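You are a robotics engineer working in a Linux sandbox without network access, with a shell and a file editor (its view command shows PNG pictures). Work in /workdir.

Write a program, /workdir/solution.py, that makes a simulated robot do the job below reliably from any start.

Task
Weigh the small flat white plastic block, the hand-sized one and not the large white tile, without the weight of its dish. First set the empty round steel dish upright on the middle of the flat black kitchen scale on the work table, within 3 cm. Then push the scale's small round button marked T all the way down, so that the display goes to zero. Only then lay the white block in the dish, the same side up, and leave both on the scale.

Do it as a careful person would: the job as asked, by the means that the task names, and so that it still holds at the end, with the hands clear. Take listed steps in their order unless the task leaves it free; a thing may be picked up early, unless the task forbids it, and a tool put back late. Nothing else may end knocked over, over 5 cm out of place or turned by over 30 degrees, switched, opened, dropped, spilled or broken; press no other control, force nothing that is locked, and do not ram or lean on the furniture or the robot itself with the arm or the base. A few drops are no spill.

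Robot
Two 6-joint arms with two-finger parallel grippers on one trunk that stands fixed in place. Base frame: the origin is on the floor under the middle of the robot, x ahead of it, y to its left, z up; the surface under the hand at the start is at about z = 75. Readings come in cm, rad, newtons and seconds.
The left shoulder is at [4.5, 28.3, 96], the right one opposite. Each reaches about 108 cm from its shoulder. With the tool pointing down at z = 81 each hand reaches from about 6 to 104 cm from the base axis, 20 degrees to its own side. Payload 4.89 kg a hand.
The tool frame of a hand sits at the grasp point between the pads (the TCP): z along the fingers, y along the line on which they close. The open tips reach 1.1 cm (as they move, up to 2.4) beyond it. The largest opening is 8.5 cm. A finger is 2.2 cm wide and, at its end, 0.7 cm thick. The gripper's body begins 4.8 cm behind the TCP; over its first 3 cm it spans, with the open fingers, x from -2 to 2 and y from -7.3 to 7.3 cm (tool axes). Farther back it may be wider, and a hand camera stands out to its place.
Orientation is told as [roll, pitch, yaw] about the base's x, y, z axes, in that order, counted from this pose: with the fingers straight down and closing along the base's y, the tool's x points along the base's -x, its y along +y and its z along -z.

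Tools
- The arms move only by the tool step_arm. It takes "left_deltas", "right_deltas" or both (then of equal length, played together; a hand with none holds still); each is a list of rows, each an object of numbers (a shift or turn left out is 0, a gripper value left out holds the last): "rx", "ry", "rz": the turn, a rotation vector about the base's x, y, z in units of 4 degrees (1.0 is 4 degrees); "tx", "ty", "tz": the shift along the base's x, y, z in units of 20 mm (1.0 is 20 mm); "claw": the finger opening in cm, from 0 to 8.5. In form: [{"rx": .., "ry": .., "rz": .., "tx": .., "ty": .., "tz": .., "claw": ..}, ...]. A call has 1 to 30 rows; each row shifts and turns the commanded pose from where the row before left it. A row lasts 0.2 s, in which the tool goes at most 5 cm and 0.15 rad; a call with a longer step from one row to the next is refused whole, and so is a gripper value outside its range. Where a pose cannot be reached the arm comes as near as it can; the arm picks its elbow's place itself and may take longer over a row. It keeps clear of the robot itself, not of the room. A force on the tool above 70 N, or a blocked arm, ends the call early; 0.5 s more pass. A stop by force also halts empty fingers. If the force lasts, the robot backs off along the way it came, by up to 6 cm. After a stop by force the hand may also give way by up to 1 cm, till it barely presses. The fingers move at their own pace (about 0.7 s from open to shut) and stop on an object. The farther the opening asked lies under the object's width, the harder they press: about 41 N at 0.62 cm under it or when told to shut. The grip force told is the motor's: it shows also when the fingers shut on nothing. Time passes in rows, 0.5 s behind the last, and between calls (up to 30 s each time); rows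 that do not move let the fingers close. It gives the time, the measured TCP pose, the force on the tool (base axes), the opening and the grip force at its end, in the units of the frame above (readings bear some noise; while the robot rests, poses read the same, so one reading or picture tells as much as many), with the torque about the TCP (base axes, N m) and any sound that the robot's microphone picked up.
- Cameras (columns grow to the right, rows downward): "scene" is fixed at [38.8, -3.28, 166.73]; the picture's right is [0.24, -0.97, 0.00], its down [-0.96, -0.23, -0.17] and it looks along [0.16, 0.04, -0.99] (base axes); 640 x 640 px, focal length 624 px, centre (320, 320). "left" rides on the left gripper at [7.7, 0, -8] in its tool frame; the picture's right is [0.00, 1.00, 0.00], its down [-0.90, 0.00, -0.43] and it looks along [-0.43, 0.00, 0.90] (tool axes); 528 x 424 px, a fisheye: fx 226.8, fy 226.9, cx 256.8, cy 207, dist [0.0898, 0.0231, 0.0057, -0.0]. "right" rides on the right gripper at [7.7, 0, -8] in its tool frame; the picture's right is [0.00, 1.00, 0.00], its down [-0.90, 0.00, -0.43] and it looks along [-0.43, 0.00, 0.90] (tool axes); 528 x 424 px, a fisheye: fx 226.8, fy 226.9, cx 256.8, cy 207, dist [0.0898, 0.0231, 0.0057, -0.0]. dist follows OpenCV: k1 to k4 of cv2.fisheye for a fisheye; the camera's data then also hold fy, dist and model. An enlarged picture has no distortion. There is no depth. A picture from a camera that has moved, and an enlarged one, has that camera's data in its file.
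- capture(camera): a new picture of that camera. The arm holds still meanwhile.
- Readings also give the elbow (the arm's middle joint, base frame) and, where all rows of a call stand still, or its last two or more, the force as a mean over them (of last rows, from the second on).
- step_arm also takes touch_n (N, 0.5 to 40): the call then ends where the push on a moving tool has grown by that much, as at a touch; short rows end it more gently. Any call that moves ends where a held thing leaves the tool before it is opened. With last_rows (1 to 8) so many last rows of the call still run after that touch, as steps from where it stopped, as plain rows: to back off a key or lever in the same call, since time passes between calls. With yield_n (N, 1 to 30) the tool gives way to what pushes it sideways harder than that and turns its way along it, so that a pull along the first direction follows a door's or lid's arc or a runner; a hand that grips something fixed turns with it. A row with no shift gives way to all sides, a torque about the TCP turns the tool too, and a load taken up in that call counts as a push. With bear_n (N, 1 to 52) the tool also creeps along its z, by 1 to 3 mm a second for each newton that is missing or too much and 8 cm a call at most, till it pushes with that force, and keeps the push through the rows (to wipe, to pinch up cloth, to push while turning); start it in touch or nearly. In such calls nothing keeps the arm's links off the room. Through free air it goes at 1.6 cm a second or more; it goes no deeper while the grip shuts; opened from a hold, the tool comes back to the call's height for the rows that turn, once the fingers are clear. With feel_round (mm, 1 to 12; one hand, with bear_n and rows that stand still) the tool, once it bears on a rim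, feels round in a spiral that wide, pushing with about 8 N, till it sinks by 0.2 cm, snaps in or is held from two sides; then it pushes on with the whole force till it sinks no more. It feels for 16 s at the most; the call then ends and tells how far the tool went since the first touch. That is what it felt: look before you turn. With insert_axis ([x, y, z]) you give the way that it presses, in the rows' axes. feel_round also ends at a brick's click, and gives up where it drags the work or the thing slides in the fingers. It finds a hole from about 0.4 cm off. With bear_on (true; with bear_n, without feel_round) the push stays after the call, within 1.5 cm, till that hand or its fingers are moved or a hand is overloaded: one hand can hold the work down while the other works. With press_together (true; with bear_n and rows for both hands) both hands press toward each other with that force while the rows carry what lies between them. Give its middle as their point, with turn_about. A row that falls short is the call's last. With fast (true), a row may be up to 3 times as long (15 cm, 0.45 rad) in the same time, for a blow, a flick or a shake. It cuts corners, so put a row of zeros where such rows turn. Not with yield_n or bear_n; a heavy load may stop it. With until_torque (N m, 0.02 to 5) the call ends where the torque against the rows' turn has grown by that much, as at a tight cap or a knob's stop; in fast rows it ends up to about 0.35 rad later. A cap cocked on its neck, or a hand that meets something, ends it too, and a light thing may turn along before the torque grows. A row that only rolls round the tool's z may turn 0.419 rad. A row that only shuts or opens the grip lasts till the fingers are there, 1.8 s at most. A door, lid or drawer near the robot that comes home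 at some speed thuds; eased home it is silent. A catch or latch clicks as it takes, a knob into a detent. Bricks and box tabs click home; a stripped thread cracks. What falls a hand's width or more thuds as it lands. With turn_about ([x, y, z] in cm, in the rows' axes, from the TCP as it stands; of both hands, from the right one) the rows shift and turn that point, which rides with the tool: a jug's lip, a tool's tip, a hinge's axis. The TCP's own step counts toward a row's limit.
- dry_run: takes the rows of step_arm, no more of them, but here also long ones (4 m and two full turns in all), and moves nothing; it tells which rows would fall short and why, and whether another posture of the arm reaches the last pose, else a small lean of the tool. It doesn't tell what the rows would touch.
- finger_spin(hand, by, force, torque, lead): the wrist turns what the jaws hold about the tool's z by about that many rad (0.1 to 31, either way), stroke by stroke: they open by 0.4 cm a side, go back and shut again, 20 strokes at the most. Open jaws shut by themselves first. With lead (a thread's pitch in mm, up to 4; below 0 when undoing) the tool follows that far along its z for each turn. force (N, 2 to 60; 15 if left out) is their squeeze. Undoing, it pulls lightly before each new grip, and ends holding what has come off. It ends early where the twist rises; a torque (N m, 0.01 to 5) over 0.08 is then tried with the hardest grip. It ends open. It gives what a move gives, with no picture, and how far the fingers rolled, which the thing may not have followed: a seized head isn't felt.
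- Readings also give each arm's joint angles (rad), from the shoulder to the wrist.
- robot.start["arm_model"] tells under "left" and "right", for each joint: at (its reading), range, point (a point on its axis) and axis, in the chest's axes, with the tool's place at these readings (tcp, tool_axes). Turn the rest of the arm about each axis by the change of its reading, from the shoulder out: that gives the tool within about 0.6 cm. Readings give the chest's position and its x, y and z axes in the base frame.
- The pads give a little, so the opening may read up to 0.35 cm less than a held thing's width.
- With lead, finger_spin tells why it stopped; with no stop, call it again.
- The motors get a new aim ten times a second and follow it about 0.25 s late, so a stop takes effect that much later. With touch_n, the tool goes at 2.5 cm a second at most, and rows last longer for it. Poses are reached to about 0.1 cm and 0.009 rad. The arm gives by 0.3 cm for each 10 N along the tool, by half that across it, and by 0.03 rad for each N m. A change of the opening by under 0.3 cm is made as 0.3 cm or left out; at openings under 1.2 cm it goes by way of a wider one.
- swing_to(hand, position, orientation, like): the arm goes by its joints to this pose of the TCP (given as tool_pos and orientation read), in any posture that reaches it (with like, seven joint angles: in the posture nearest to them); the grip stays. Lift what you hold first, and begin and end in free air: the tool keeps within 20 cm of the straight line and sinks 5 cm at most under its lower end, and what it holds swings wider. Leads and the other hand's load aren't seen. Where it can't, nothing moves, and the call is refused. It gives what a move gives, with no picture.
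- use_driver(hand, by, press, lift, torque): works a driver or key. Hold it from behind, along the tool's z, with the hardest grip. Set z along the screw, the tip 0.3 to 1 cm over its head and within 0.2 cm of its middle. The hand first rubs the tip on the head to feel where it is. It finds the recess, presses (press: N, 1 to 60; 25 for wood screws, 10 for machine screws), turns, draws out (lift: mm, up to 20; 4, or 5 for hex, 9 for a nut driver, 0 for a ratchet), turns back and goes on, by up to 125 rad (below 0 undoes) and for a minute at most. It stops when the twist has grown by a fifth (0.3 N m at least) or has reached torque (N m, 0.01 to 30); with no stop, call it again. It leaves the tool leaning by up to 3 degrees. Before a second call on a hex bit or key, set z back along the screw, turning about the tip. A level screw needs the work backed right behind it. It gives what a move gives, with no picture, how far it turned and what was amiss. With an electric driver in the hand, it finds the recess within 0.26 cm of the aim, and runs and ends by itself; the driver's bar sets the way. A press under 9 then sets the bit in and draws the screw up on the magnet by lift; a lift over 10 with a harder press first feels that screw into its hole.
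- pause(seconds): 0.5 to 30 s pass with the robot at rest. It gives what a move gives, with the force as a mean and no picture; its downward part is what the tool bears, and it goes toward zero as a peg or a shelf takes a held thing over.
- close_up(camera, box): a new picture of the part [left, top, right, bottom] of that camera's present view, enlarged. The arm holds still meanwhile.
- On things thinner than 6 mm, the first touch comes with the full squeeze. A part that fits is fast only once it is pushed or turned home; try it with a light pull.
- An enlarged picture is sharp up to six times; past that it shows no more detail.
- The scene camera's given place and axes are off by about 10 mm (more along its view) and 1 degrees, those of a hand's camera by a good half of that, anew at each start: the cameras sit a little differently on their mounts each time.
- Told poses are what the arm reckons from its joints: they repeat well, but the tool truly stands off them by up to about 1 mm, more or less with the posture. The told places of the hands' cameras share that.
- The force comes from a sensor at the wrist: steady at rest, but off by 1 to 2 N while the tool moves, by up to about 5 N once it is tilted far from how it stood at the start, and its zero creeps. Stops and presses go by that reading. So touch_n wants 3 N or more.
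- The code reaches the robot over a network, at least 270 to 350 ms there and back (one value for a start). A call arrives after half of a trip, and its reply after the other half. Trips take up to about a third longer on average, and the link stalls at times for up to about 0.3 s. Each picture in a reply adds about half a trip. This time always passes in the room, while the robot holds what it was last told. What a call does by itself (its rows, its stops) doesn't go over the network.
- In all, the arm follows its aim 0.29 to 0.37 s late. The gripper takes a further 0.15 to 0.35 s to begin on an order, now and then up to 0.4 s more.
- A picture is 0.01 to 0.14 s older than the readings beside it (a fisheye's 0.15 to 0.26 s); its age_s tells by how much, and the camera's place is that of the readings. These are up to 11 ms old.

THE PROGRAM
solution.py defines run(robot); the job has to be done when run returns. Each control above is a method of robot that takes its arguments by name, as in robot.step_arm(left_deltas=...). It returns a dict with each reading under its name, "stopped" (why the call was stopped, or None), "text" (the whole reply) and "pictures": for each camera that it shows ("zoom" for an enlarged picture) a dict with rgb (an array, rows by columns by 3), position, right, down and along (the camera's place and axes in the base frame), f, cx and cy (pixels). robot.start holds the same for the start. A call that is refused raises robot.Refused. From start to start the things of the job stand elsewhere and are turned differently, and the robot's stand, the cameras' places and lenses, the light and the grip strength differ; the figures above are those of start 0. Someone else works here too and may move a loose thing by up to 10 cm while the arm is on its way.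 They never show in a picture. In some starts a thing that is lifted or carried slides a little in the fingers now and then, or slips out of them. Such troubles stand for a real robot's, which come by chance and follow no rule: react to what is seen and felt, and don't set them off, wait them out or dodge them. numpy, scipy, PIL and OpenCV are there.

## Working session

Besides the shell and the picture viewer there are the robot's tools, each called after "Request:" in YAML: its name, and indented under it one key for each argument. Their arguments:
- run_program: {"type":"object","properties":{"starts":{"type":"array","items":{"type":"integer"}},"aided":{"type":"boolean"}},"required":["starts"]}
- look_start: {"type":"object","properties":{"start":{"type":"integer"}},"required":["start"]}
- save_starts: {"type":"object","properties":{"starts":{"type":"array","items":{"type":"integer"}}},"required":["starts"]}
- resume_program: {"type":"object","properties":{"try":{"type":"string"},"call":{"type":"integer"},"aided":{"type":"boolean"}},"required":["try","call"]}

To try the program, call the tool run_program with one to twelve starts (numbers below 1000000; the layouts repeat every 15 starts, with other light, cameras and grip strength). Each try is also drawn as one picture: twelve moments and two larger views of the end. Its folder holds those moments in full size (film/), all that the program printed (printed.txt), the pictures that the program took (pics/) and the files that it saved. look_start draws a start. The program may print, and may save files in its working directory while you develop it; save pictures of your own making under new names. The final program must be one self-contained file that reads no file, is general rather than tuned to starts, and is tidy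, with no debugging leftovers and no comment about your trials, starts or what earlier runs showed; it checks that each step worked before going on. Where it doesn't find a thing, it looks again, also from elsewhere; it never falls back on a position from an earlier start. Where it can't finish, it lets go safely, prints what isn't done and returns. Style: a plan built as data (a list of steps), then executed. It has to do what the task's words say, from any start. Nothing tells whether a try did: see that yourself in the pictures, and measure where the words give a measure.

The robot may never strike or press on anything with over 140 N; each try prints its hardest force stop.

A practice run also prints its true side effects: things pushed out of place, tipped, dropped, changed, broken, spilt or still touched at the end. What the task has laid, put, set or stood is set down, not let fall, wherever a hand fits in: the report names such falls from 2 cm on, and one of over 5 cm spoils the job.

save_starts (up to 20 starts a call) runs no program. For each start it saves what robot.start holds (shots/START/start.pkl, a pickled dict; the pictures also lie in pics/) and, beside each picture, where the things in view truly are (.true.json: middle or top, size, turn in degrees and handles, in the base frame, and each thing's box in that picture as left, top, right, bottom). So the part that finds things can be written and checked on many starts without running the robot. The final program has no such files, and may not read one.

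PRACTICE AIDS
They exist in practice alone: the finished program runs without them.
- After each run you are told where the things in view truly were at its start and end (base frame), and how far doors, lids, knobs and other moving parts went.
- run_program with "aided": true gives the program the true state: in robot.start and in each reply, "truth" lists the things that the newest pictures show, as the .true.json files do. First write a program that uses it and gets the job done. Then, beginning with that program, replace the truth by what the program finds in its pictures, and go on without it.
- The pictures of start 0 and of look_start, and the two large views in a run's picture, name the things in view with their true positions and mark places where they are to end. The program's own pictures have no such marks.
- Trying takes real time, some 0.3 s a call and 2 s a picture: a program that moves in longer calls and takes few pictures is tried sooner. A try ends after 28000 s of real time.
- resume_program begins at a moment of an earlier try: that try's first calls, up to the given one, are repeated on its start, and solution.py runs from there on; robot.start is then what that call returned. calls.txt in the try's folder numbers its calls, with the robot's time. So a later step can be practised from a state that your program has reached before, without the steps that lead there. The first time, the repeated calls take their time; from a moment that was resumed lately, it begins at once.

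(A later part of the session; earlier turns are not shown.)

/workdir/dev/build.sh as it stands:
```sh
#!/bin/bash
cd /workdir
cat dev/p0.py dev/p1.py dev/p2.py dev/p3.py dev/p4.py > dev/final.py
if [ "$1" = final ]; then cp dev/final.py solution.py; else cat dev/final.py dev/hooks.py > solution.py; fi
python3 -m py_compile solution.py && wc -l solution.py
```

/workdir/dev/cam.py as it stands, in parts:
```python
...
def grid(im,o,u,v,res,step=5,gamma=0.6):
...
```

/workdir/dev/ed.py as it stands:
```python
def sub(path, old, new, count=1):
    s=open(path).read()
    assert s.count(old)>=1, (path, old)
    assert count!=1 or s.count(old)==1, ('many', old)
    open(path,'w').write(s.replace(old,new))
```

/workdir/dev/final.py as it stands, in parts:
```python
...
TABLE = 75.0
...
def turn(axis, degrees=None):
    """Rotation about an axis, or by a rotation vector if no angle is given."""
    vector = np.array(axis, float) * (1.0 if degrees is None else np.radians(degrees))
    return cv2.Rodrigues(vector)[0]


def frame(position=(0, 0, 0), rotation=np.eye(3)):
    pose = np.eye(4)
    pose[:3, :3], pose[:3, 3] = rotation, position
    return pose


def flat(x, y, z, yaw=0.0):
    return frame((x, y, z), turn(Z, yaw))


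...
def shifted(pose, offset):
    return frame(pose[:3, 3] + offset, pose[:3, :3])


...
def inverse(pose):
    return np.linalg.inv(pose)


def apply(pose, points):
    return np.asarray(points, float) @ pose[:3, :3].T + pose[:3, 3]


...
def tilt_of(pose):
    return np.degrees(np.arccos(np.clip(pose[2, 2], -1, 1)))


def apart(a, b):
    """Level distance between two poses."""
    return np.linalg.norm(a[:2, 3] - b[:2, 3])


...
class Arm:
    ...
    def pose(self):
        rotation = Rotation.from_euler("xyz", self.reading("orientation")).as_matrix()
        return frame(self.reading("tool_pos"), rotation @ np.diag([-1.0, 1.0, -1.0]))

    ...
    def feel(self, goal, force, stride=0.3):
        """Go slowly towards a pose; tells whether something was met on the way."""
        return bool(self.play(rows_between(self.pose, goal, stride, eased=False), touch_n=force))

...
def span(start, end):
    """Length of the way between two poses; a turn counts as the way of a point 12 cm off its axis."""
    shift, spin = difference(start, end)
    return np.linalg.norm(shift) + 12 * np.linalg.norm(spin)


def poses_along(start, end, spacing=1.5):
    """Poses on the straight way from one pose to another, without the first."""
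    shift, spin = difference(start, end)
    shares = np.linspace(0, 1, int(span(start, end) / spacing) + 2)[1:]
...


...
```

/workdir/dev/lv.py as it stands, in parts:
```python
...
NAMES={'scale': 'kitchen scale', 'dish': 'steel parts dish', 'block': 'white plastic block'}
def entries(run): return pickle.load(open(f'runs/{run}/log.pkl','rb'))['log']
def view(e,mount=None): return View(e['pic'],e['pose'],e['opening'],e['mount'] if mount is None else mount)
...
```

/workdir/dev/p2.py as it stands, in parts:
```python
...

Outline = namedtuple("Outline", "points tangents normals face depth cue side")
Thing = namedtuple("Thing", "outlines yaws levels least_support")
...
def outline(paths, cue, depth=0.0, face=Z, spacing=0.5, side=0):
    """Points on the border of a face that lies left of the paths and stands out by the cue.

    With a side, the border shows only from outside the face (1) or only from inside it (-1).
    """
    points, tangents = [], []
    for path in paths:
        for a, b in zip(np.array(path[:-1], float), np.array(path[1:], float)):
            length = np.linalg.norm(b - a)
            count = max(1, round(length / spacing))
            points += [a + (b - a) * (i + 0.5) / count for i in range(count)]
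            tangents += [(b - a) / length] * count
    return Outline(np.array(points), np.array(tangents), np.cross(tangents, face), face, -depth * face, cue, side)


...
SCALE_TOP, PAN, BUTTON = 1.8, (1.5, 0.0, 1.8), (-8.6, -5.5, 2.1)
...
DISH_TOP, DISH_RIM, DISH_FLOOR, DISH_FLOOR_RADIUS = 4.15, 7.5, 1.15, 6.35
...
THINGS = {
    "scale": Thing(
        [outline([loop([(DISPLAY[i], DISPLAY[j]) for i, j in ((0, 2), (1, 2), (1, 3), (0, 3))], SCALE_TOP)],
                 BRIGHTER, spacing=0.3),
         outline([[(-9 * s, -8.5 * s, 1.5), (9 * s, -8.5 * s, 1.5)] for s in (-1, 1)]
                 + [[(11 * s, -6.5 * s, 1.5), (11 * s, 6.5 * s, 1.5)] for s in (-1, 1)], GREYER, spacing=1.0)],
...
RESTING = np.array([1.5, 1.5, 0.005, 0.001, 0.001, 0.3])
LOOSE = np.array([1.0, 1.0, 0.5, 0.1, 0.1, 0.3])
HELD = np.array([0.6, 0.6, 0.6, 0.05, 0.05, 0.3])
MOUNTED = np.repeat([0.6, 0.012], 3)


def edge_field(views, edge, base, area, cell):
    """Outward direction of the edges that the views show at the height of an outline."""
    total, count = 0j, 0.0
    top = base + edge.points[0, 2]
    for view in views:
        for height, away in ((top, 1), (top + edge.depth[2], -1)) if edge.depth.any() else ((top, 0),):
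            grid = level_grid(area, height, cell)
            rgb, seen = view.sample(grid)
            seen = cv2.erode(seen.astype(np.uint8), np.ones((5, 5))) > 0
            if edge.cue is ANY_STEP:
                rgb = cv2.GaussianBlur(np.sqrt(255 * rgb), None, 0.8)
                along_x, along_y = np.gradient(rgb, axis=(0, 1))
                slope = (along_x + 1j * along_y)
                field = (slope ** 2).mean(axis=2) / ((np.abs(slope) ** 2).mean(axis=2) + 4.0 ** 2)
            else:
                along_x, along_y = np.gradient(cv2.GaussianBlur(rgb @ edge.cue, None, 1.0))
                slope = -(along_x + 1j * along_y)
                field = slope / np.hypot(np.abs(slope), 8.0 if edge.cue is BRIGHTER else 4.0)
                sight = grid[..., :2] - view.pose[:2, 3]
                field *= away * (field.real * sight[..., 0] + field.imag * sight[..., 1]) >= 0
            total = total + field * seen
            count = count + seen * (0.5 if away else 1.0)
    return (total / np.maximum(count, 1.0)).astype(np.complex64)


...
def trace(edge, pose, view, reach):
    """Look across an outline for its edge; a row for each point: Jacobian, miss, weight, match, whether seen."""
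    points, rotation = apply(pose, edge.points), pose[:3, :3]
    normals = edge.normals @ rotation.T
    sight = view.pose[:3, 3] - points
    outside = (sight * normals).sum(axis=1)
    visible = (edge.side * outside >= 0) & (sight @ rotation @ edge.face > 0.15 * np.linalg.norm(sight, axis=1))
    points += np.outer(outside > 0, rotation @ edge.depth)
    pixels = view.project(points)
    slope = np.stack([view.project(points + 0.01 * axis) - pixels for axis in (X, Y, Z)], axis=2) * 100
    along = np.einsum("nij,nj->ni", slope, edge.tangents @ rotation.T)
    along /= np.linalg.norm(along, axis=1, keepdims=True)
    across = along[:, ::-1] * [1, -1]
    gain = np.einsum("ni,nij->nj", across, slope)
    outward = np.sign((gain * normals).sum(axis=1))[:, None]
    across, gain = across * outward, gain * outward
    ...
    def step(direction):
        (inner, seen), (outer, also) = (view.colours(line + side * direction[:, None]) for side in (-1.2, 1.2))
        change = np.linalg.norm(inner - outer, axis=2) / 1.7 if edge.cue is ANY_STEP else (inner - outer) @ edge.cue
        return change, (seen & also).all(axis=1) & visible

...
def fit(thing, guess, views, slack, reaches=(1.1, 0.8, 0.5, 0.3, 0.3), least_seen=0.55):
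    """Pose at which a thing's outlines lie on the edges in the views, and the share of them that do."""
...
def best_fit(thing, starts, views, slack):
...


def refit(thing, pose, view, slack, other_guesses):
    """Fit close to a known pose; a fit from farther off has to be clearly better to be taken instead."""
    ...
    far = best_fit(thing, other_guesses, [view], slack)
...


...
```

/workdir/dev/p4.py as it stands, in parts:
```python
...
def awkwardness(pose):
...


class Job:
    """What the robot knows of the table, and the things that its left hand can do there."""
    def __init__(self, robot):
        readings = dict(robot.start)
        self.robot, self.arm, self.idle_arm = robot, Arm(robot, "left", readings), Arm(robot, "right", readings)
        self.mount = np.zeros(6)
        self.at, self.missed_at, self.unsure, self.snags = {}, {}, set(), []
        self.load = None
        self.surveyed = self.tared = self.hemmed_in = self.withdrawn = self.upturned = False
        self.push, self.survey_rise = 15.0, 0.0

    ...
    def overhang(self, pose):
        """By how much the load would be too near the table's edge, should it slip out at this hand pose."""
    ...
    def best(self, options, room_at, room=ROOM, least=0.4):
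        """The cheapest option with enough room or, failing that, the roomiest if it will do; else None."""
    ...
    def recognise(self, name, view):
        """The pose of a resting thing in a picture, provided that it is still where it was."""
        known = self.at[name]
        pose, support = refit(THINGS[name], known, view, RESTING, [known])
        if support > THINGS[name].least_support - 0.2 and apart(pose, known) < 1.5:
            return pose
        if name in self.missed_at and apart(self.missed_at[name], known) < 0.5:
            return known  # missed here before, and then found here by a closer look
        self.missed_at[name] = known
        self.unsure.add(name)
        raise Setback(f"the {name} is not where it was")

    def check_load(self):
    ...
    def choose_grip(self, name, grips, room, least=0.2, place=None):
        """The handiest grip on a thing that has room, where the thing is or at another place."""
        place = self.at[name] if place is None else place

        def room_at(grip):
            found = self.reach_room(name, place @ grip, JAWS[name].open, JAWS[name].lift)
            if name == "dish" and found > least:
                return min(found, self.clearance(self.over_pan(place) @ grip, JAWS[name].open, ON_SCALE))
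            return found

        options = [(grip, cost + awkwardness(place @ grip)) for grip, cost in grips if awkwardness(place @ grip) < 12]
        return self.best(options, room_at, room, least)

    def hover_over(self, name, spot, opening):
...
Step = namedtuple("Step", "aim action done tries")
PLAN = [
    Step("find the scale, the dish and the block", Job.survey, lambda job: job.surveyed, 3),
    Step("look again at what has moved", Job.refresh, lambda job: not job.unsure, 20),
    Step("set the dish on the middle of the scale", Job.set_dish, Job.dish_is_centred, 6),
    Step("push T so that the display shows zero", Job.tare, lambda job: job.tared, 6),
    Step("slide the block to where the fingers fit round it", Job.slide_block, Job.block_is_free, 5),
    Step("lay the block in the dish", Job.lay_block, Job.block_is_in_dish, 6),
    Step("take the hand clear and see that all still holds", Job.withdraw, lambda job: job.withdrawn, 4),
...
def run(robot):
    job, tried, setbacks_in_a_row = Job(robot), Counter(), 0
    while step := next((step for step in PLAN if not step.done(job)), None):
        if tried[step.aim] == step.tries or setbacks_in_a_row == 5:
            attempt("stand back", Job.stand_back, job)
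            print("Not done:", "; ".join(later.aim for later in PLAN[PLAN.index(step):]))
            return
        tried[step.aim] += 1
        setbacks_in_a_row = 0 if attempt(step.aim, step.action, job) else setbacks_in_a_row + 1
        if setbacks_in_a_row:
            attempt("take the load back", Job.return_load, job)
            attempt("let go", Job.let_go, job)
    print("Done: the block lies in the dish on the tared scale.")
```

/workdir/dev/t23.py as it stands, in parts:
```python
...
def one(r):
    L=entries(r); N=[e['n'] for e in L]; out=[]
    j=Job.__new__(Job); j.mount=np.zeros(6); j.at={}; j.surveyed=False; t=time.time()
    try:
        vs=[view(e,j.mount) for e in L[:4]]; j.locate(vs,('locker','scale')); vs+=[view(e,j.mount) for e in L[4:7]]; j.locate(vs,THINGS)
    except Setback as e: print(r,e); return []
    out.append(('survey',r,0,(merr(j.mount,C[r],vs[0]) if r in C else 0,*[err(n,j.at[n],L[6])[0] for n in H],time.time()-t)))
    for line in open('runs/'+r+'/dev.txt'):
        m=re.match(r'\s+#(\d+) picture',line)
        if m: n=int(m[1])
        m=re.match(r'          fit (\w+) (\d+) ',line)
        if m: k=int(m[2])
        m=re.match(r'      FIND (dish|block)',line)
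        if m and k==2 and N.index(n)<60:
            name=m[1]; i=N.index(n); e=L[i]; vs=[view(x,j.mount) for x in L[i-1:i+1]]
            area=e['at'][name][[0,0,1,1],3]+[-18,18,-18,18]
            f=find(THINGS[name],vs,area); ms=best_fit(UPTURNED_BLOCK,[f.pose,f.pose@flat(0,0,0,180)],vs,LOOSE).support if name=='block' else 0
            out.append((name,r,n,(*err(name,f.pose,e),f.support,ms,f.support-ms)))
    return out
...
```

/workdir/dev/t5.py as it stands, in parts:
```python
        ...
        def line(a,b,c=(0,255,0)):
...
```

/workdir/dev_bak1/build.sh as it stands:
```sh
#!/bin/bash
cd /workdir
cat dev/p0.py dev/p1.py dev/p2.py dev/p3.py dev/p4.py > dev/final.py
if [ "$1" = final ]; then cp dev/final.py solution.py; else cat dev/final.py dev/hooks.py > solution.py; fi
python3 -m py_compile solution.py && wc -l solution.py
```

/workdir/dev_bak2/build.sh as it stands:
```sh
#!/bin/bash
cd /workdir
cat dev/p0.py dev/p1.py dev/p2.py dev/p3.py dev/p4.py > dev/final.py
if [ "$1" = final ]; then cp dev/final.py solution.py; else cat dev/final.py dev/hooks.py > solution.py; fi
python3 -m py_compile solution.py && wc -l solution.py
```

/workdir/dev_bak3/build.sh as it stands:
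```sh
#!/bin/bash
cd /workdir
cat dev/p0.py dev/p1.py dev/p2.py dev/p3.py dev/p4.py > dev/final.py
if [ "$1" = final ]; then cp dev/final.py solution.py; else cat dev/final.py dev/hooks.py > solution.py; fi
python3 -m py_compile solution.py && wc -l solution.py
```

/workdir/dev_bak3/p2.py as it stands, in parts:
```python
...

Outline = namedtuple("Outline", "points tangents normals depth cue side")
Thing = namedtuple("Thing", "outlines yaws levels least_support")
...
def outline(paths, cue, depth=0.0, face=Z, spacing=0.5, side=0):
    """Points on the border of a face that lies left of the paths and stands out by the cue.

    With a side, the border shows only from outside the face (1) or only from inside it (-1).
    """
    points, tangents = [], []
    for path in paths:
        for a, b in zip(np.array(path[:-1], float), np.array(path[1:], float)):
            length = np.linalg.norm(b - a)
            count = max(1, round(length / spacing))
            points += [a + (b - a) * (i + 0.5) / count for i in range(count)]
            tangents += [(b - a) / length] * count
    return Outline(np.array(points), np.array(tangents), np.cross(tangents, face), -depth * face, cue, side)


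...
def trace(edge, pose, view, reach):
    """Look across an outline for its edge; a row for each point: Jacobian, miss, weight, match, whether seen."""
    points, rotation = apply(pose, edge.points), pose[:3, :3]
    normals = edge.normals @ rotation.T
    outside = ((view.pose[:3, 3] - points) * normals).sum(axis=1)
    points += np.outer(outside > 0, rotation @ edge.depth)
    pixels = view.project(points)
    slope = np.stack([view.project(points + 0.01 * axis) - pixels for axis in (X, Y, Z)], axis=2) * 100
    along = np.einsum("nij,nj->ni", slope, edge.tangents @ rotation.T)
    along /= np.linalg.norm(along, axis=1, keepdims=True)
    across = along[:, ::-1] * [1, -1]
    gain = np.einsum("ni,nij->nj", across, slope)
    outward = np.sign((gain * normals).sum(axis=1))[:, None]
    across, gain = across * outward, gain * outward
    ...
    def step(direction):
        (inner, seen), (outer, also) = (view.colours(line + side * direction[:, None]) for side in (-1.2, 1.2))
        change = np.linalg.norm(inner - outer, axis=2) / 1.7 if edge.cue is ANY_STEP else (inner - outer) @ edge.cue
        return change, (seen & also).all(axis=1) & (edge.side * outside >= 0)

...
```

View /workdir/dev/v.png

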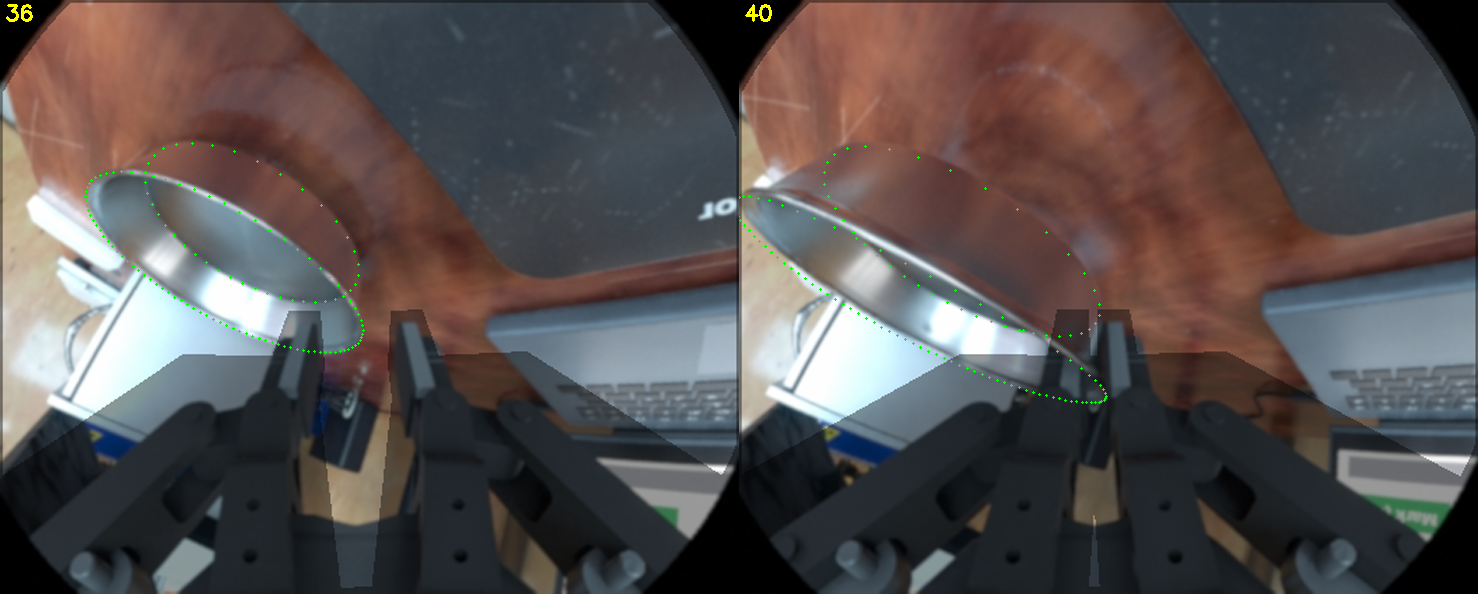

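```bash
cd /workdir && cat > /tmp/e8.py <<'EOF'
exec(open('dev/ed.py').read())
P='dev/p2.py'
sub(P,'"points tangents normals face depth cue side")','"points tangents normals depth cue side")')
sub(P,"np.cross(tangents, face), face, -depth * face, cue, side)","np.cross(tangents, face), -depth * face, cue, side)")
sub(P,'''    sight = view.pose[:3, 3] - points
    outside = (sight * normals).sum(axis=1)
    visible = (edge.side * outside >= 0) & (sight @ rotation @ edge.face > 0.15 * np.linalg.norm(sight, axis=1))
''','''    outside = ((view.pose[:3, 3] - points) * normals).sum(axis=1)
''')
sub(P,"(seen & also).all(axis=1) & visible","(seen & also).all(axis=1) & (edge.side * outside >= 0)")
sub(P,'''            seen = cv2.erode(seen.astype(np.uint8), np.ones((5, 5))) > 0
''','''            sight = grid - view.pose[:3, 3]
            seen &= sight[..., 2] < -LEAST_SLOPE * np.linalg.norm(sight, axis=2)
            seen = cv2.erode(seen.astype(np.uint8), np.ones((5, 5))) > 0
''')
sub(P,'''                sight = grid[..., :2] - view.pose[:2, 3]
''','')
sub(P,'''MOUNTED = np.repeat([0.6, 0.012], 3)
''','''MOUNTED = np.repeat([0.6, 0.012], 3)

# Along flatter lines of sight than this, any straight edge would pass for a level outline.
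LEAST_SLOPE = 0.15
''')
P='dev/p4.py'
sub(P,"self.at, self.missed_at, self.unsure, self.snags = {}, {}, set(), []","self.at, self.missed_at, self.unsure, self.snags, self.tried_grips = {}, {}, set(), [], []")
sub(P,'''        """The handiest grip on a thing that has room, where the thing is or at another place."""''','''        """The handiest grip that has room on a thing, where it is or elsewhere, and has not failed twice there."""''')
sub(P,'''        options = [(grip, cost + awkwardness(place @ grip)) for grip, cost in grips if awkwardness(place @ grip) < 12]
''','''        options = [(grip, cost + awkwardness(place @ grip)) for grip, cost in grips if awkwardness(place @ grip) < 12
                   and sum(span(place @ grip, tried) < 1.5 for tried in self.tried_grips) < 2]
''')
sub(P,'''        self.unsure.add(name)
        if self.arm.feel(pose, 6.0, 0.5)''','''        self.unsure.add(name)
        self.tried_grips.append(pose)
        if self.arm.feel(pose, 6.0, 0.5)''')
sub(P,'''            print("Not done:", "; ".join(later.aim for later in PLAN[PLAN.index(step):]))
''','''            print("Not done:", "; ".join(step.aim for step in PLAN if not (job.surveyed and step.done(job))))
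''')
sub(P,'''    Step("set the dish on the middle of the scale", Job.set_dish, Job.dish_is_centred, 6),''','''    Step("set the dish on the middle of the scale", Job.set_dish, Job.dish_is_centred, 8),''')
sub(P,'''Job.block_is_in_dish, 6),''','''Job.block_is_in_dish, 9),''')
sub(P,'''lambda job: not job.unsure, 20),''','''lambda job: not job.unsure, 30),''')
EOF
python3 /tmp/e8.py && dev/build.sh && export OMP_NUM_THREADS=1 OPENBLAS_NUM_THREADS=1 && sed -i "s/m=re.match(r'      FIND (dish|block)',line)/m=re.match(r'      FIND (dish|block)',line)/" dev/t23.py && timeout 500 python3 dev/t23.py 015_start17 016 013; cat > /tmp/c4.py <<'EOF'
import glob
exec(open('dev/lv.py').read().split("if __name__")[0])
for r in ('016_start57',*[d[5:] for d in sorted(glob.glob('runs/013_*'))]):
    for e in entries(r):
        if e['load'] and e['load'][0]=='dish':
            v=view(e); t=e['truth'][NAMES['dish']]; pred=e['pose']@e['load'][1]
            G=[e['pose']@frame((a,0,d),turn(Y,s))@e['load'][1] for a,d,s in product((0,-1.0,1.0),(0,0.7,1.4),(0,-12,12))]
            p,s=refit(THINGS['dish'],pred,v,HELD,G); h=(inverse(pred)@v.pose)[2,3]-DISH_TOP
            if h<6: print(r,e['n'],'cam above rim %.1f'%h,'sup %.2f'%s,'err',apply(p,(0,0,2.1))-t['centre'],'pred err',apply(pred,(0,0,2.1))-t['centre'],'tilt %.1f'%tilt_of(p),t['tilt'])
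EOF
python3 /tmp/c4.py
```

```text
1250 solution.py
survey 14 mean [0.05 0.14 0.16 0.22 8.26] min [0.   0.08 0.02 0.03 7.9 ] max [0.1  0.21 0.23 0.43 8.93]
dish 46 mean [ 0.15 -0.01  0.46  0.85  0.    0.85] min [ 0.02 -1.23  0.    0.68  0.    0.68] max [ 0.68  0.04 21.    0.89  0.    0.89]
     015_start17 31 [0.68 0.04 0.   0.68 0.   0.68]
     016_start22 38 [ 0.27 -1.23 21.    0.78  0.    0.78]
block 20 mean [0.19 0.49 0.6  0.98 0.88 0.1 ] min [ 0.03 -1.12  0.    0.94  0.8   0.04] max [0.29 7.1  2.   0.99 0.95 0.14]
     013_start51 63 [0.27 0.01 0.   0.99 0.95 0.04]
     016_start76 116 [0.15 7.1  0.   0.97 0.88 0.1 ]
016_start57 40 cam above rim 1.7 sup 0.85 err [-0.18 -0.61 -0.13] pred err [ 0.12 -0.07  0.11] tilt 0.9 1
016_start57 61 cam above rim 1.6 sup 0.82 err [-0.22 -0.62 -0.15] pred err [ 0.11 -0.18  0.05] tilt 1.0 1
016_start57 82 cam above rim 1.8 sup 0.83 err [-0.17 -0.53 -0.16] pred err [ 0.07 -0.01 -0.  ] tilt 0.7 0
016_start57 102 cam above rim 1.7 sup 0.84 err [-0.03 -0.5  -0.17] pred err [ 0.06 -0.12  0.02] tilt 0.5 0
016_start57 121 cam above rim 1.9 sup 0.86 err [-0.   -0.38 -0.15] pred err [ 0.13 -0.11  0.04] tilt 0.9 1
013_start51 26 cam above rim 4.0 sup 0.83 err [ 0.   -0.19 -0.06] pred err [-0.05  0.   -0.05] tilt 0.8 0
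013_start51 29 cam above rim 4.1 sup 0.84 err [-0.3  -0.23  0.15] pred err [-0.16 -0.25  0.07] tilt 0.3 1
013_start62 27 cam above rim 1.8 sup 0.83 err [0.1  0.02 0.01] pred err [ 0.16 -0.13  0.09] tilt 0.9 1
013_start62 29 cam above rim 1.9 sup 0.81 err [-0.6  -0.3   0.15] pred err [-0.43 -0.04  0.29] tilt 1.4 1
013_start64 35 cam above rim 1.7 sup 0.77 err [ 0.09 -0.22 -0.21] pred err [ 0.01 -0.06 -0.04] tilt 0.8 1
013_start64 37 cam above rim 1.9 sup 0.84 err [ 0.2  -0.17 -0.15] pred err [-0.01  0.04 -0.07] tilt 0.4 1
013_start67 35 cam above rim 1.5 sup 0.74 err [ 0.31 -0.14 -0.17] pred err [0.1  0.06 0.01] tilt 0.8 1
013_start67 37 cam above rim 1.9 sup 0.82 err [ 0.37 -0.14 -0.15] pred err [ 0.17 -0.04 -0.15] tilt 0.3 1
013_start69 27 cam above rim 1.2 sup 0.78 err [-0.13  0.15 -0.15] pred err [-0.12  0.04  0.04] tilt 0.4 1
013_start69 29 cam above rim 1.5 sup 0.82 err [ 0.15 -0.03 -0.15] pred err [-0.01  0.08 -0.18] tilt 0.8 1
```

```bash
cd /workdir && dev/build.sh final && awk 'length>120{print FILENAME": "FNR": "length}' solution.py; python3 -m pyflakes solution.py 2>&1 | head; python3 - <<'EOF'
import re,collections
s=open('/workdir/solution.py').read()
names=set(re.findall(r'^\s*def (\w+)',s,re.M))|set(re.findall(r'\b([A-Z][A-Z_]{2,})\b',s))
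for n in sorted(names):
    if len(re.findall(r'\b'+n+r'\b',s))<2: print('once:',n)
EOF
grep -n '#' solution.py | cut -c1-140; sed -n '/^def find/,/^def shows_zero/p' solution.py; sed -n '/def route/,/def search/p' solution.py
```

```text
1190 solution.py
python3.13: No module named pyflakes
once: CC_STAT_HEIGHT
once: INTER_LINEAR
once: INTER_NEAREST
once: MORPH_BLACKHAT
once: TCP
23:# ---------------------------------------------------------------- geometry
95:# ---------------------------------------------------------------- pictures
171:# ---------------------------------------------------------------- finding things
203:# Each thing has its origin in the middle of its underside.
234:# How far a fit may take a thing, or the camera, from its guess: shifts in cm, then turns in rad.
240:# Along flatter lines of sight than this, any straight edge would pass for a level outline.
430:# ---------------------------------------------------------------- the arm
560:# ---------------------------------------------------------------- room to move
562:# Boxes, each as its low and its high corner in the frame of the thing that it is fixed to.
566:        ((-0.6, -9.2, 0), (15, 9.1, 13)),          # locker
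567:        ((-1.3, -9.2, 12.8), (15, 9.1, 16.2)),     # its roof
568:        ((-3.3, -3, 5), (0, -1.6, 13.2)),          # its handle
569:        ((-2.5, -19.7, 15.8), (2.5, 21.2, 21)),    # lip of the laptop tray
570:        ((1, -23, 17.8), (6, 23.2, 26)),           # its clamps
571:        ((5, -19.7, 19), (22, 21.2, 35)),          # its bed
572:        ((-12.2, -55, 0), (30, -20.8, 3.6)),       # fixture with the tile
573:        ((-12, -50, 28), (25, -25.5, 55)),         # laser head
574:        ((7, -21, 0), (30, -9, 5)),                # leads
575:        ((14.8, 25, 0), (38, 59, 2)),              # laptop
576:        ((34, 25, 0), (46, 59, 25)),               # its screen
577:        ((8, 57, 0), (35, 85, 3)),                 # tray of tags
584:# Points that stand for a thing while it is moved.
618:# ---------------------------------------------------------------- the job
631:# Finger openings round a thing and on it, the range that they read when they hold it, and its first lift.
694:    # ------------------------------------------------------------ clearance and routes
787:    # ------------------------------------------------------------ looking
885:            return known  # missed here before, and then found here by a closer look
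902:    # ------------------------------------------------------------ taking and leaving
992:    # ------------------------------------------------------------ the dish
1018:    # ------------------------------------------------------------ the button
1044:    # ------------------------------------------------------------ the block
1141:    # ------------------------------------------------------------ the end
1153:# ---------------------------------------------------------------- the plan
def find(thing, views, area):
    """Best fit of a thing within an area; one that gets handled may also lie on the scale or lean on something."""
    ranked = sorted((guess for level in thing.levels for guess in guesses(thing, views, TABLE + level, area)),
                    key=lambda guess: -guess.support)
    starts = [guess.pose for guess in ranked[:5]]
    if len(thing.levels) == 1:
        return best_fit(thing, starts, views, RESTING)
    free = best_fit(thing, starts, views, LOOSE)
    spot, yaw = free.pose[:3, 3], yaw_of(free.pose)
    leans = [frame(spot, turn((*axis, 0), tilt) @ turn(Z, yaw)) for axis in ring(1.0, 8) for tilt in (16, 32)]
    favoured = [(free, 0.0), (best_fit(thing, leans, views, LOOSE), -0.03)]
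    for height in (TABLE, TABLE + SCALE_TOP):
        if abs(max(spot[2], TABLE) - height) < 0.6:
            favoured.append((fit(thing, flat(*spot[:2], height, yaw), views, RESTING, (0.6, 0.3, 0.3)), 0.08))
    return max((pair for pair in favoured if pair[0].pose[2, 3] > TABLE - 0.2 or pair is favoured[-1]),
               key=lambda pair: pair[0].support + pair[1])[0]


def shows_zero(view, scale):
    def route(self, start, goal):
        """Corners of a clear way between two poses, as tight as its ends only near them; or None."""
        opening = self.arm.opening
        ends = [(end, min(self.clearance(end, opening), ROOM) - 0.15) for end in (start, goal)]
        shifts = DETOURS + [(0, 0, abs(goal[2, 3] - start[2, 3]))]
        stops = [shifted(end, shift) for end in (start, goal) for shift in shifts]
        last = len(shifts)

        def has_room(pose):
            found = self.clearance(pose, opening)
            return found >= ROOM - 0.2 or any(found >= room + 0.1 * span(pose, end) for end, room in ends)

        @lru_cache(maxsize=None)
        def is_clear(first, second):
            poses = poses_along(stops[first], stops[second])
            return all(has_room(pose) for stagger in (2, 0, 1, 3) for pose in poses[stagger::4])

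        ways = np.array([(0, out, last + back, last) for out, back in product(range(last), repeat=2)])
        lengths = np.linalg.norm(np.diff(np.array(stops)[ways, :3, 3], axis=1), axis=2).sum(axis=1)
        top = max(start[2, 3], goal[2, 3]) if self.load else np.inf
        risks = np.array([8 * self.overhang(stop) + 3 * max(stop[2, 3] - top, 0) for stop in stops])
        for _, out, back, _ in ways[np.argsort(lengths + risks[ways].sum(axis=1), kind="stable")]:
            if is_clear(0, out) and is_clear(last, back) and is_clear(out, back):
                return [stops[out], stops[back], goal]
        return None

    def way_to(self, goal):
        """A clear way from here; a wide turn is made in the open, and the way round that the wrist allows."""
        start = self.arm.pose
        if abs(heading(goal) - heading(start)) < 150 and (way := self.route(start, goal)):
            return way
        for hub in HUBS:
            if (out := self.route(start, hub)) and (back := self.route(hub, goal)):
                return out + back
        raise Setback("there is no clear way for the hand")

    def travel(self, goal, opening=None):
        self.withdrawn = False
        if opening is not None and opening < self.arm.opening - 0.3:
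            self.arm.grip(opening)
        for pose in self.way_to(goal):
            self.arm.move(pose, 1.8 if self.load else 3.0)
        if opening is not None and opening > self.arm.opening + 0.3:
            self.arm.grip(opening)

    def carry(self, place):
        """Bring the load to a pose, keeping it low and over the table for as much of the way as is clear."""
        start, goal = self.arm.pose, self.hand_for(place)
        if goal[2, 3] > start[2, 3] + 2:
            stops = [shifted(pose, x * X) for x in (0, 1.5, 3)
                     for pose in poses_along(start, shifted(start, (goal[1, 3] - start[1, 3]) * Y))]
            stop = self.best([(stop, abs(goal[1, 3] - stop[1, 3]) + 2 * stop[0, 3] + 8 * self.overhang(stop))
                              for stop in stops],
                             lambda stop: self.clearance(stop, self.arm.opening, ("table",)), 2.5, 2.5)
            if stop is not None and apart(stop, start) > 5:
                self.travel(stop)
        self.travel(goal)

    # ------------------------------------------------------------ looking

    def look(self):
        picture = self.robot.capture(camera="left")["pictures"]["left"]
        return View(picture, self.arm.pose, self.arm.opening, self.mount)

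    def look_from(self, pose):
        self.travel(pose, 8.5)
        return self.look()

    def look_at(self, target, yaw, distance=15.0):
        """A picture of a spot from about that side, from as steeply above as the room allows."""
        def room_at(pose):
            rims = np.c_[ring(5.0, 6), np.full(6, 2.0)] + target
            sight = np.linspace(apply(pose, (7.7, 0, -8)), rims, 14)[:-1].reshape(-1, 3)
            return min(self.clearance(pose, 8.5), 3 * distances("locker", self.at["locker"], sight).min() + 3)

        options = [(tool(target, yaw + swing, lean) @ frame((-3, -4 * np.sign(yaw), -distance - farther)),
                    lean ** 2 / 40 + 0.6 * abs(swing) + 2 * farther)
                   for lean, swing, farther in product(range(0, 61, 12), range(-80, 81, 20), (0, 9))]
        pose = self.best(options, room_at, room=3.0, least=ROOM)
        if pose is None:
            raise Setback("there is no room to look closely")
        return self.look_from(pose)

    def search(self, name, views, area=WORK_AREA):
```

```bash
cd /workdir && cat > /tmp/e9.py <<'EOF'
exec(open('dev/ed.py').read())
sub('dev/p2.py','''    favoured = [(free, 0.0), (best_fit(thing, leans, views, LOOSE), -0.03)]
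    for height in (TABLE, TABLE + SCALE_TOP):
        if abs(max(spot[2], TABLE) - height) < 0.6:
            favoured.append((fit(thing, flat(*spot[:2], height, yaw), views, RESTING, (0.6, 0.3, 0.3)), 0.08))
    return max((pair for pair in favoured if pair[0].pose[2, 3] > TABLE - 0.2 or pair is favoured[-1]),
               key=lambda pair: pair[0].support + pair[1])[0]
''','''    options = [(found, favour) for found, favour in ((free, 0.0), (best_fit(thing, leans, views, LOOSE), -0.03))
               if found.pose[2, 3] > TABLE - 0.2]
    options += [(fit(thing, flat(*spot[:2], height, yaw), views, RESTING, (0.6, 0.3, 0.3)), 0.08)
                for height in (TABLE, TABLE + SCALE_TOP) if abs(max(spot[2], TABLE) - height) < 0.6]
    return max(options, key=lambda pair: pair[0].support + pair[1])[0]
''')
sub('dev/p4.py','''            stops = [shifted(pose, x * X) for x in (0, 1.5, 3)
                     for pose in poses_along(start, shifted(start, (goal[1, 3] - start[1, 3]) * Y))]
            stop = self.best([(stop, abs(goal[1, 3] - stop[1, 3]) + 2 * stop[0, 3] + 8 * self.overhang(stop))
                              for stop in stops],
''','''            line = poses_along(start, shifted(start, (goal[1, 3] - start[1, 3]) * Y))
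            stops = [(shifted(pose, x * X), apart(pose, line[-1]) + 2 * x) for pose, x in product(line, (0, 1.5, 3))]
            stop = self.best([(stop, cost + 8 * self.overhang(stop)) for stop, cost in stops],
''')
sub('dev/p4.py',"            return known  # missed here before, and then found here by a closer look\n","            return known  # a closer look has since shown it to be here\n")
EOF
python3 /tmp/e9.py && dev/build.sh && awk 'length>120{print FILENAME": "FNR": "length}' dev/final.py; OMP_NUM_THREADS=1 OPENBLAS_NUM_THREADS=1 python3 dev/fuzz.py block 100 115
```

```text
1248 solution.py
0 of 15 time 4.2261225064595545 9.587793827056885
```

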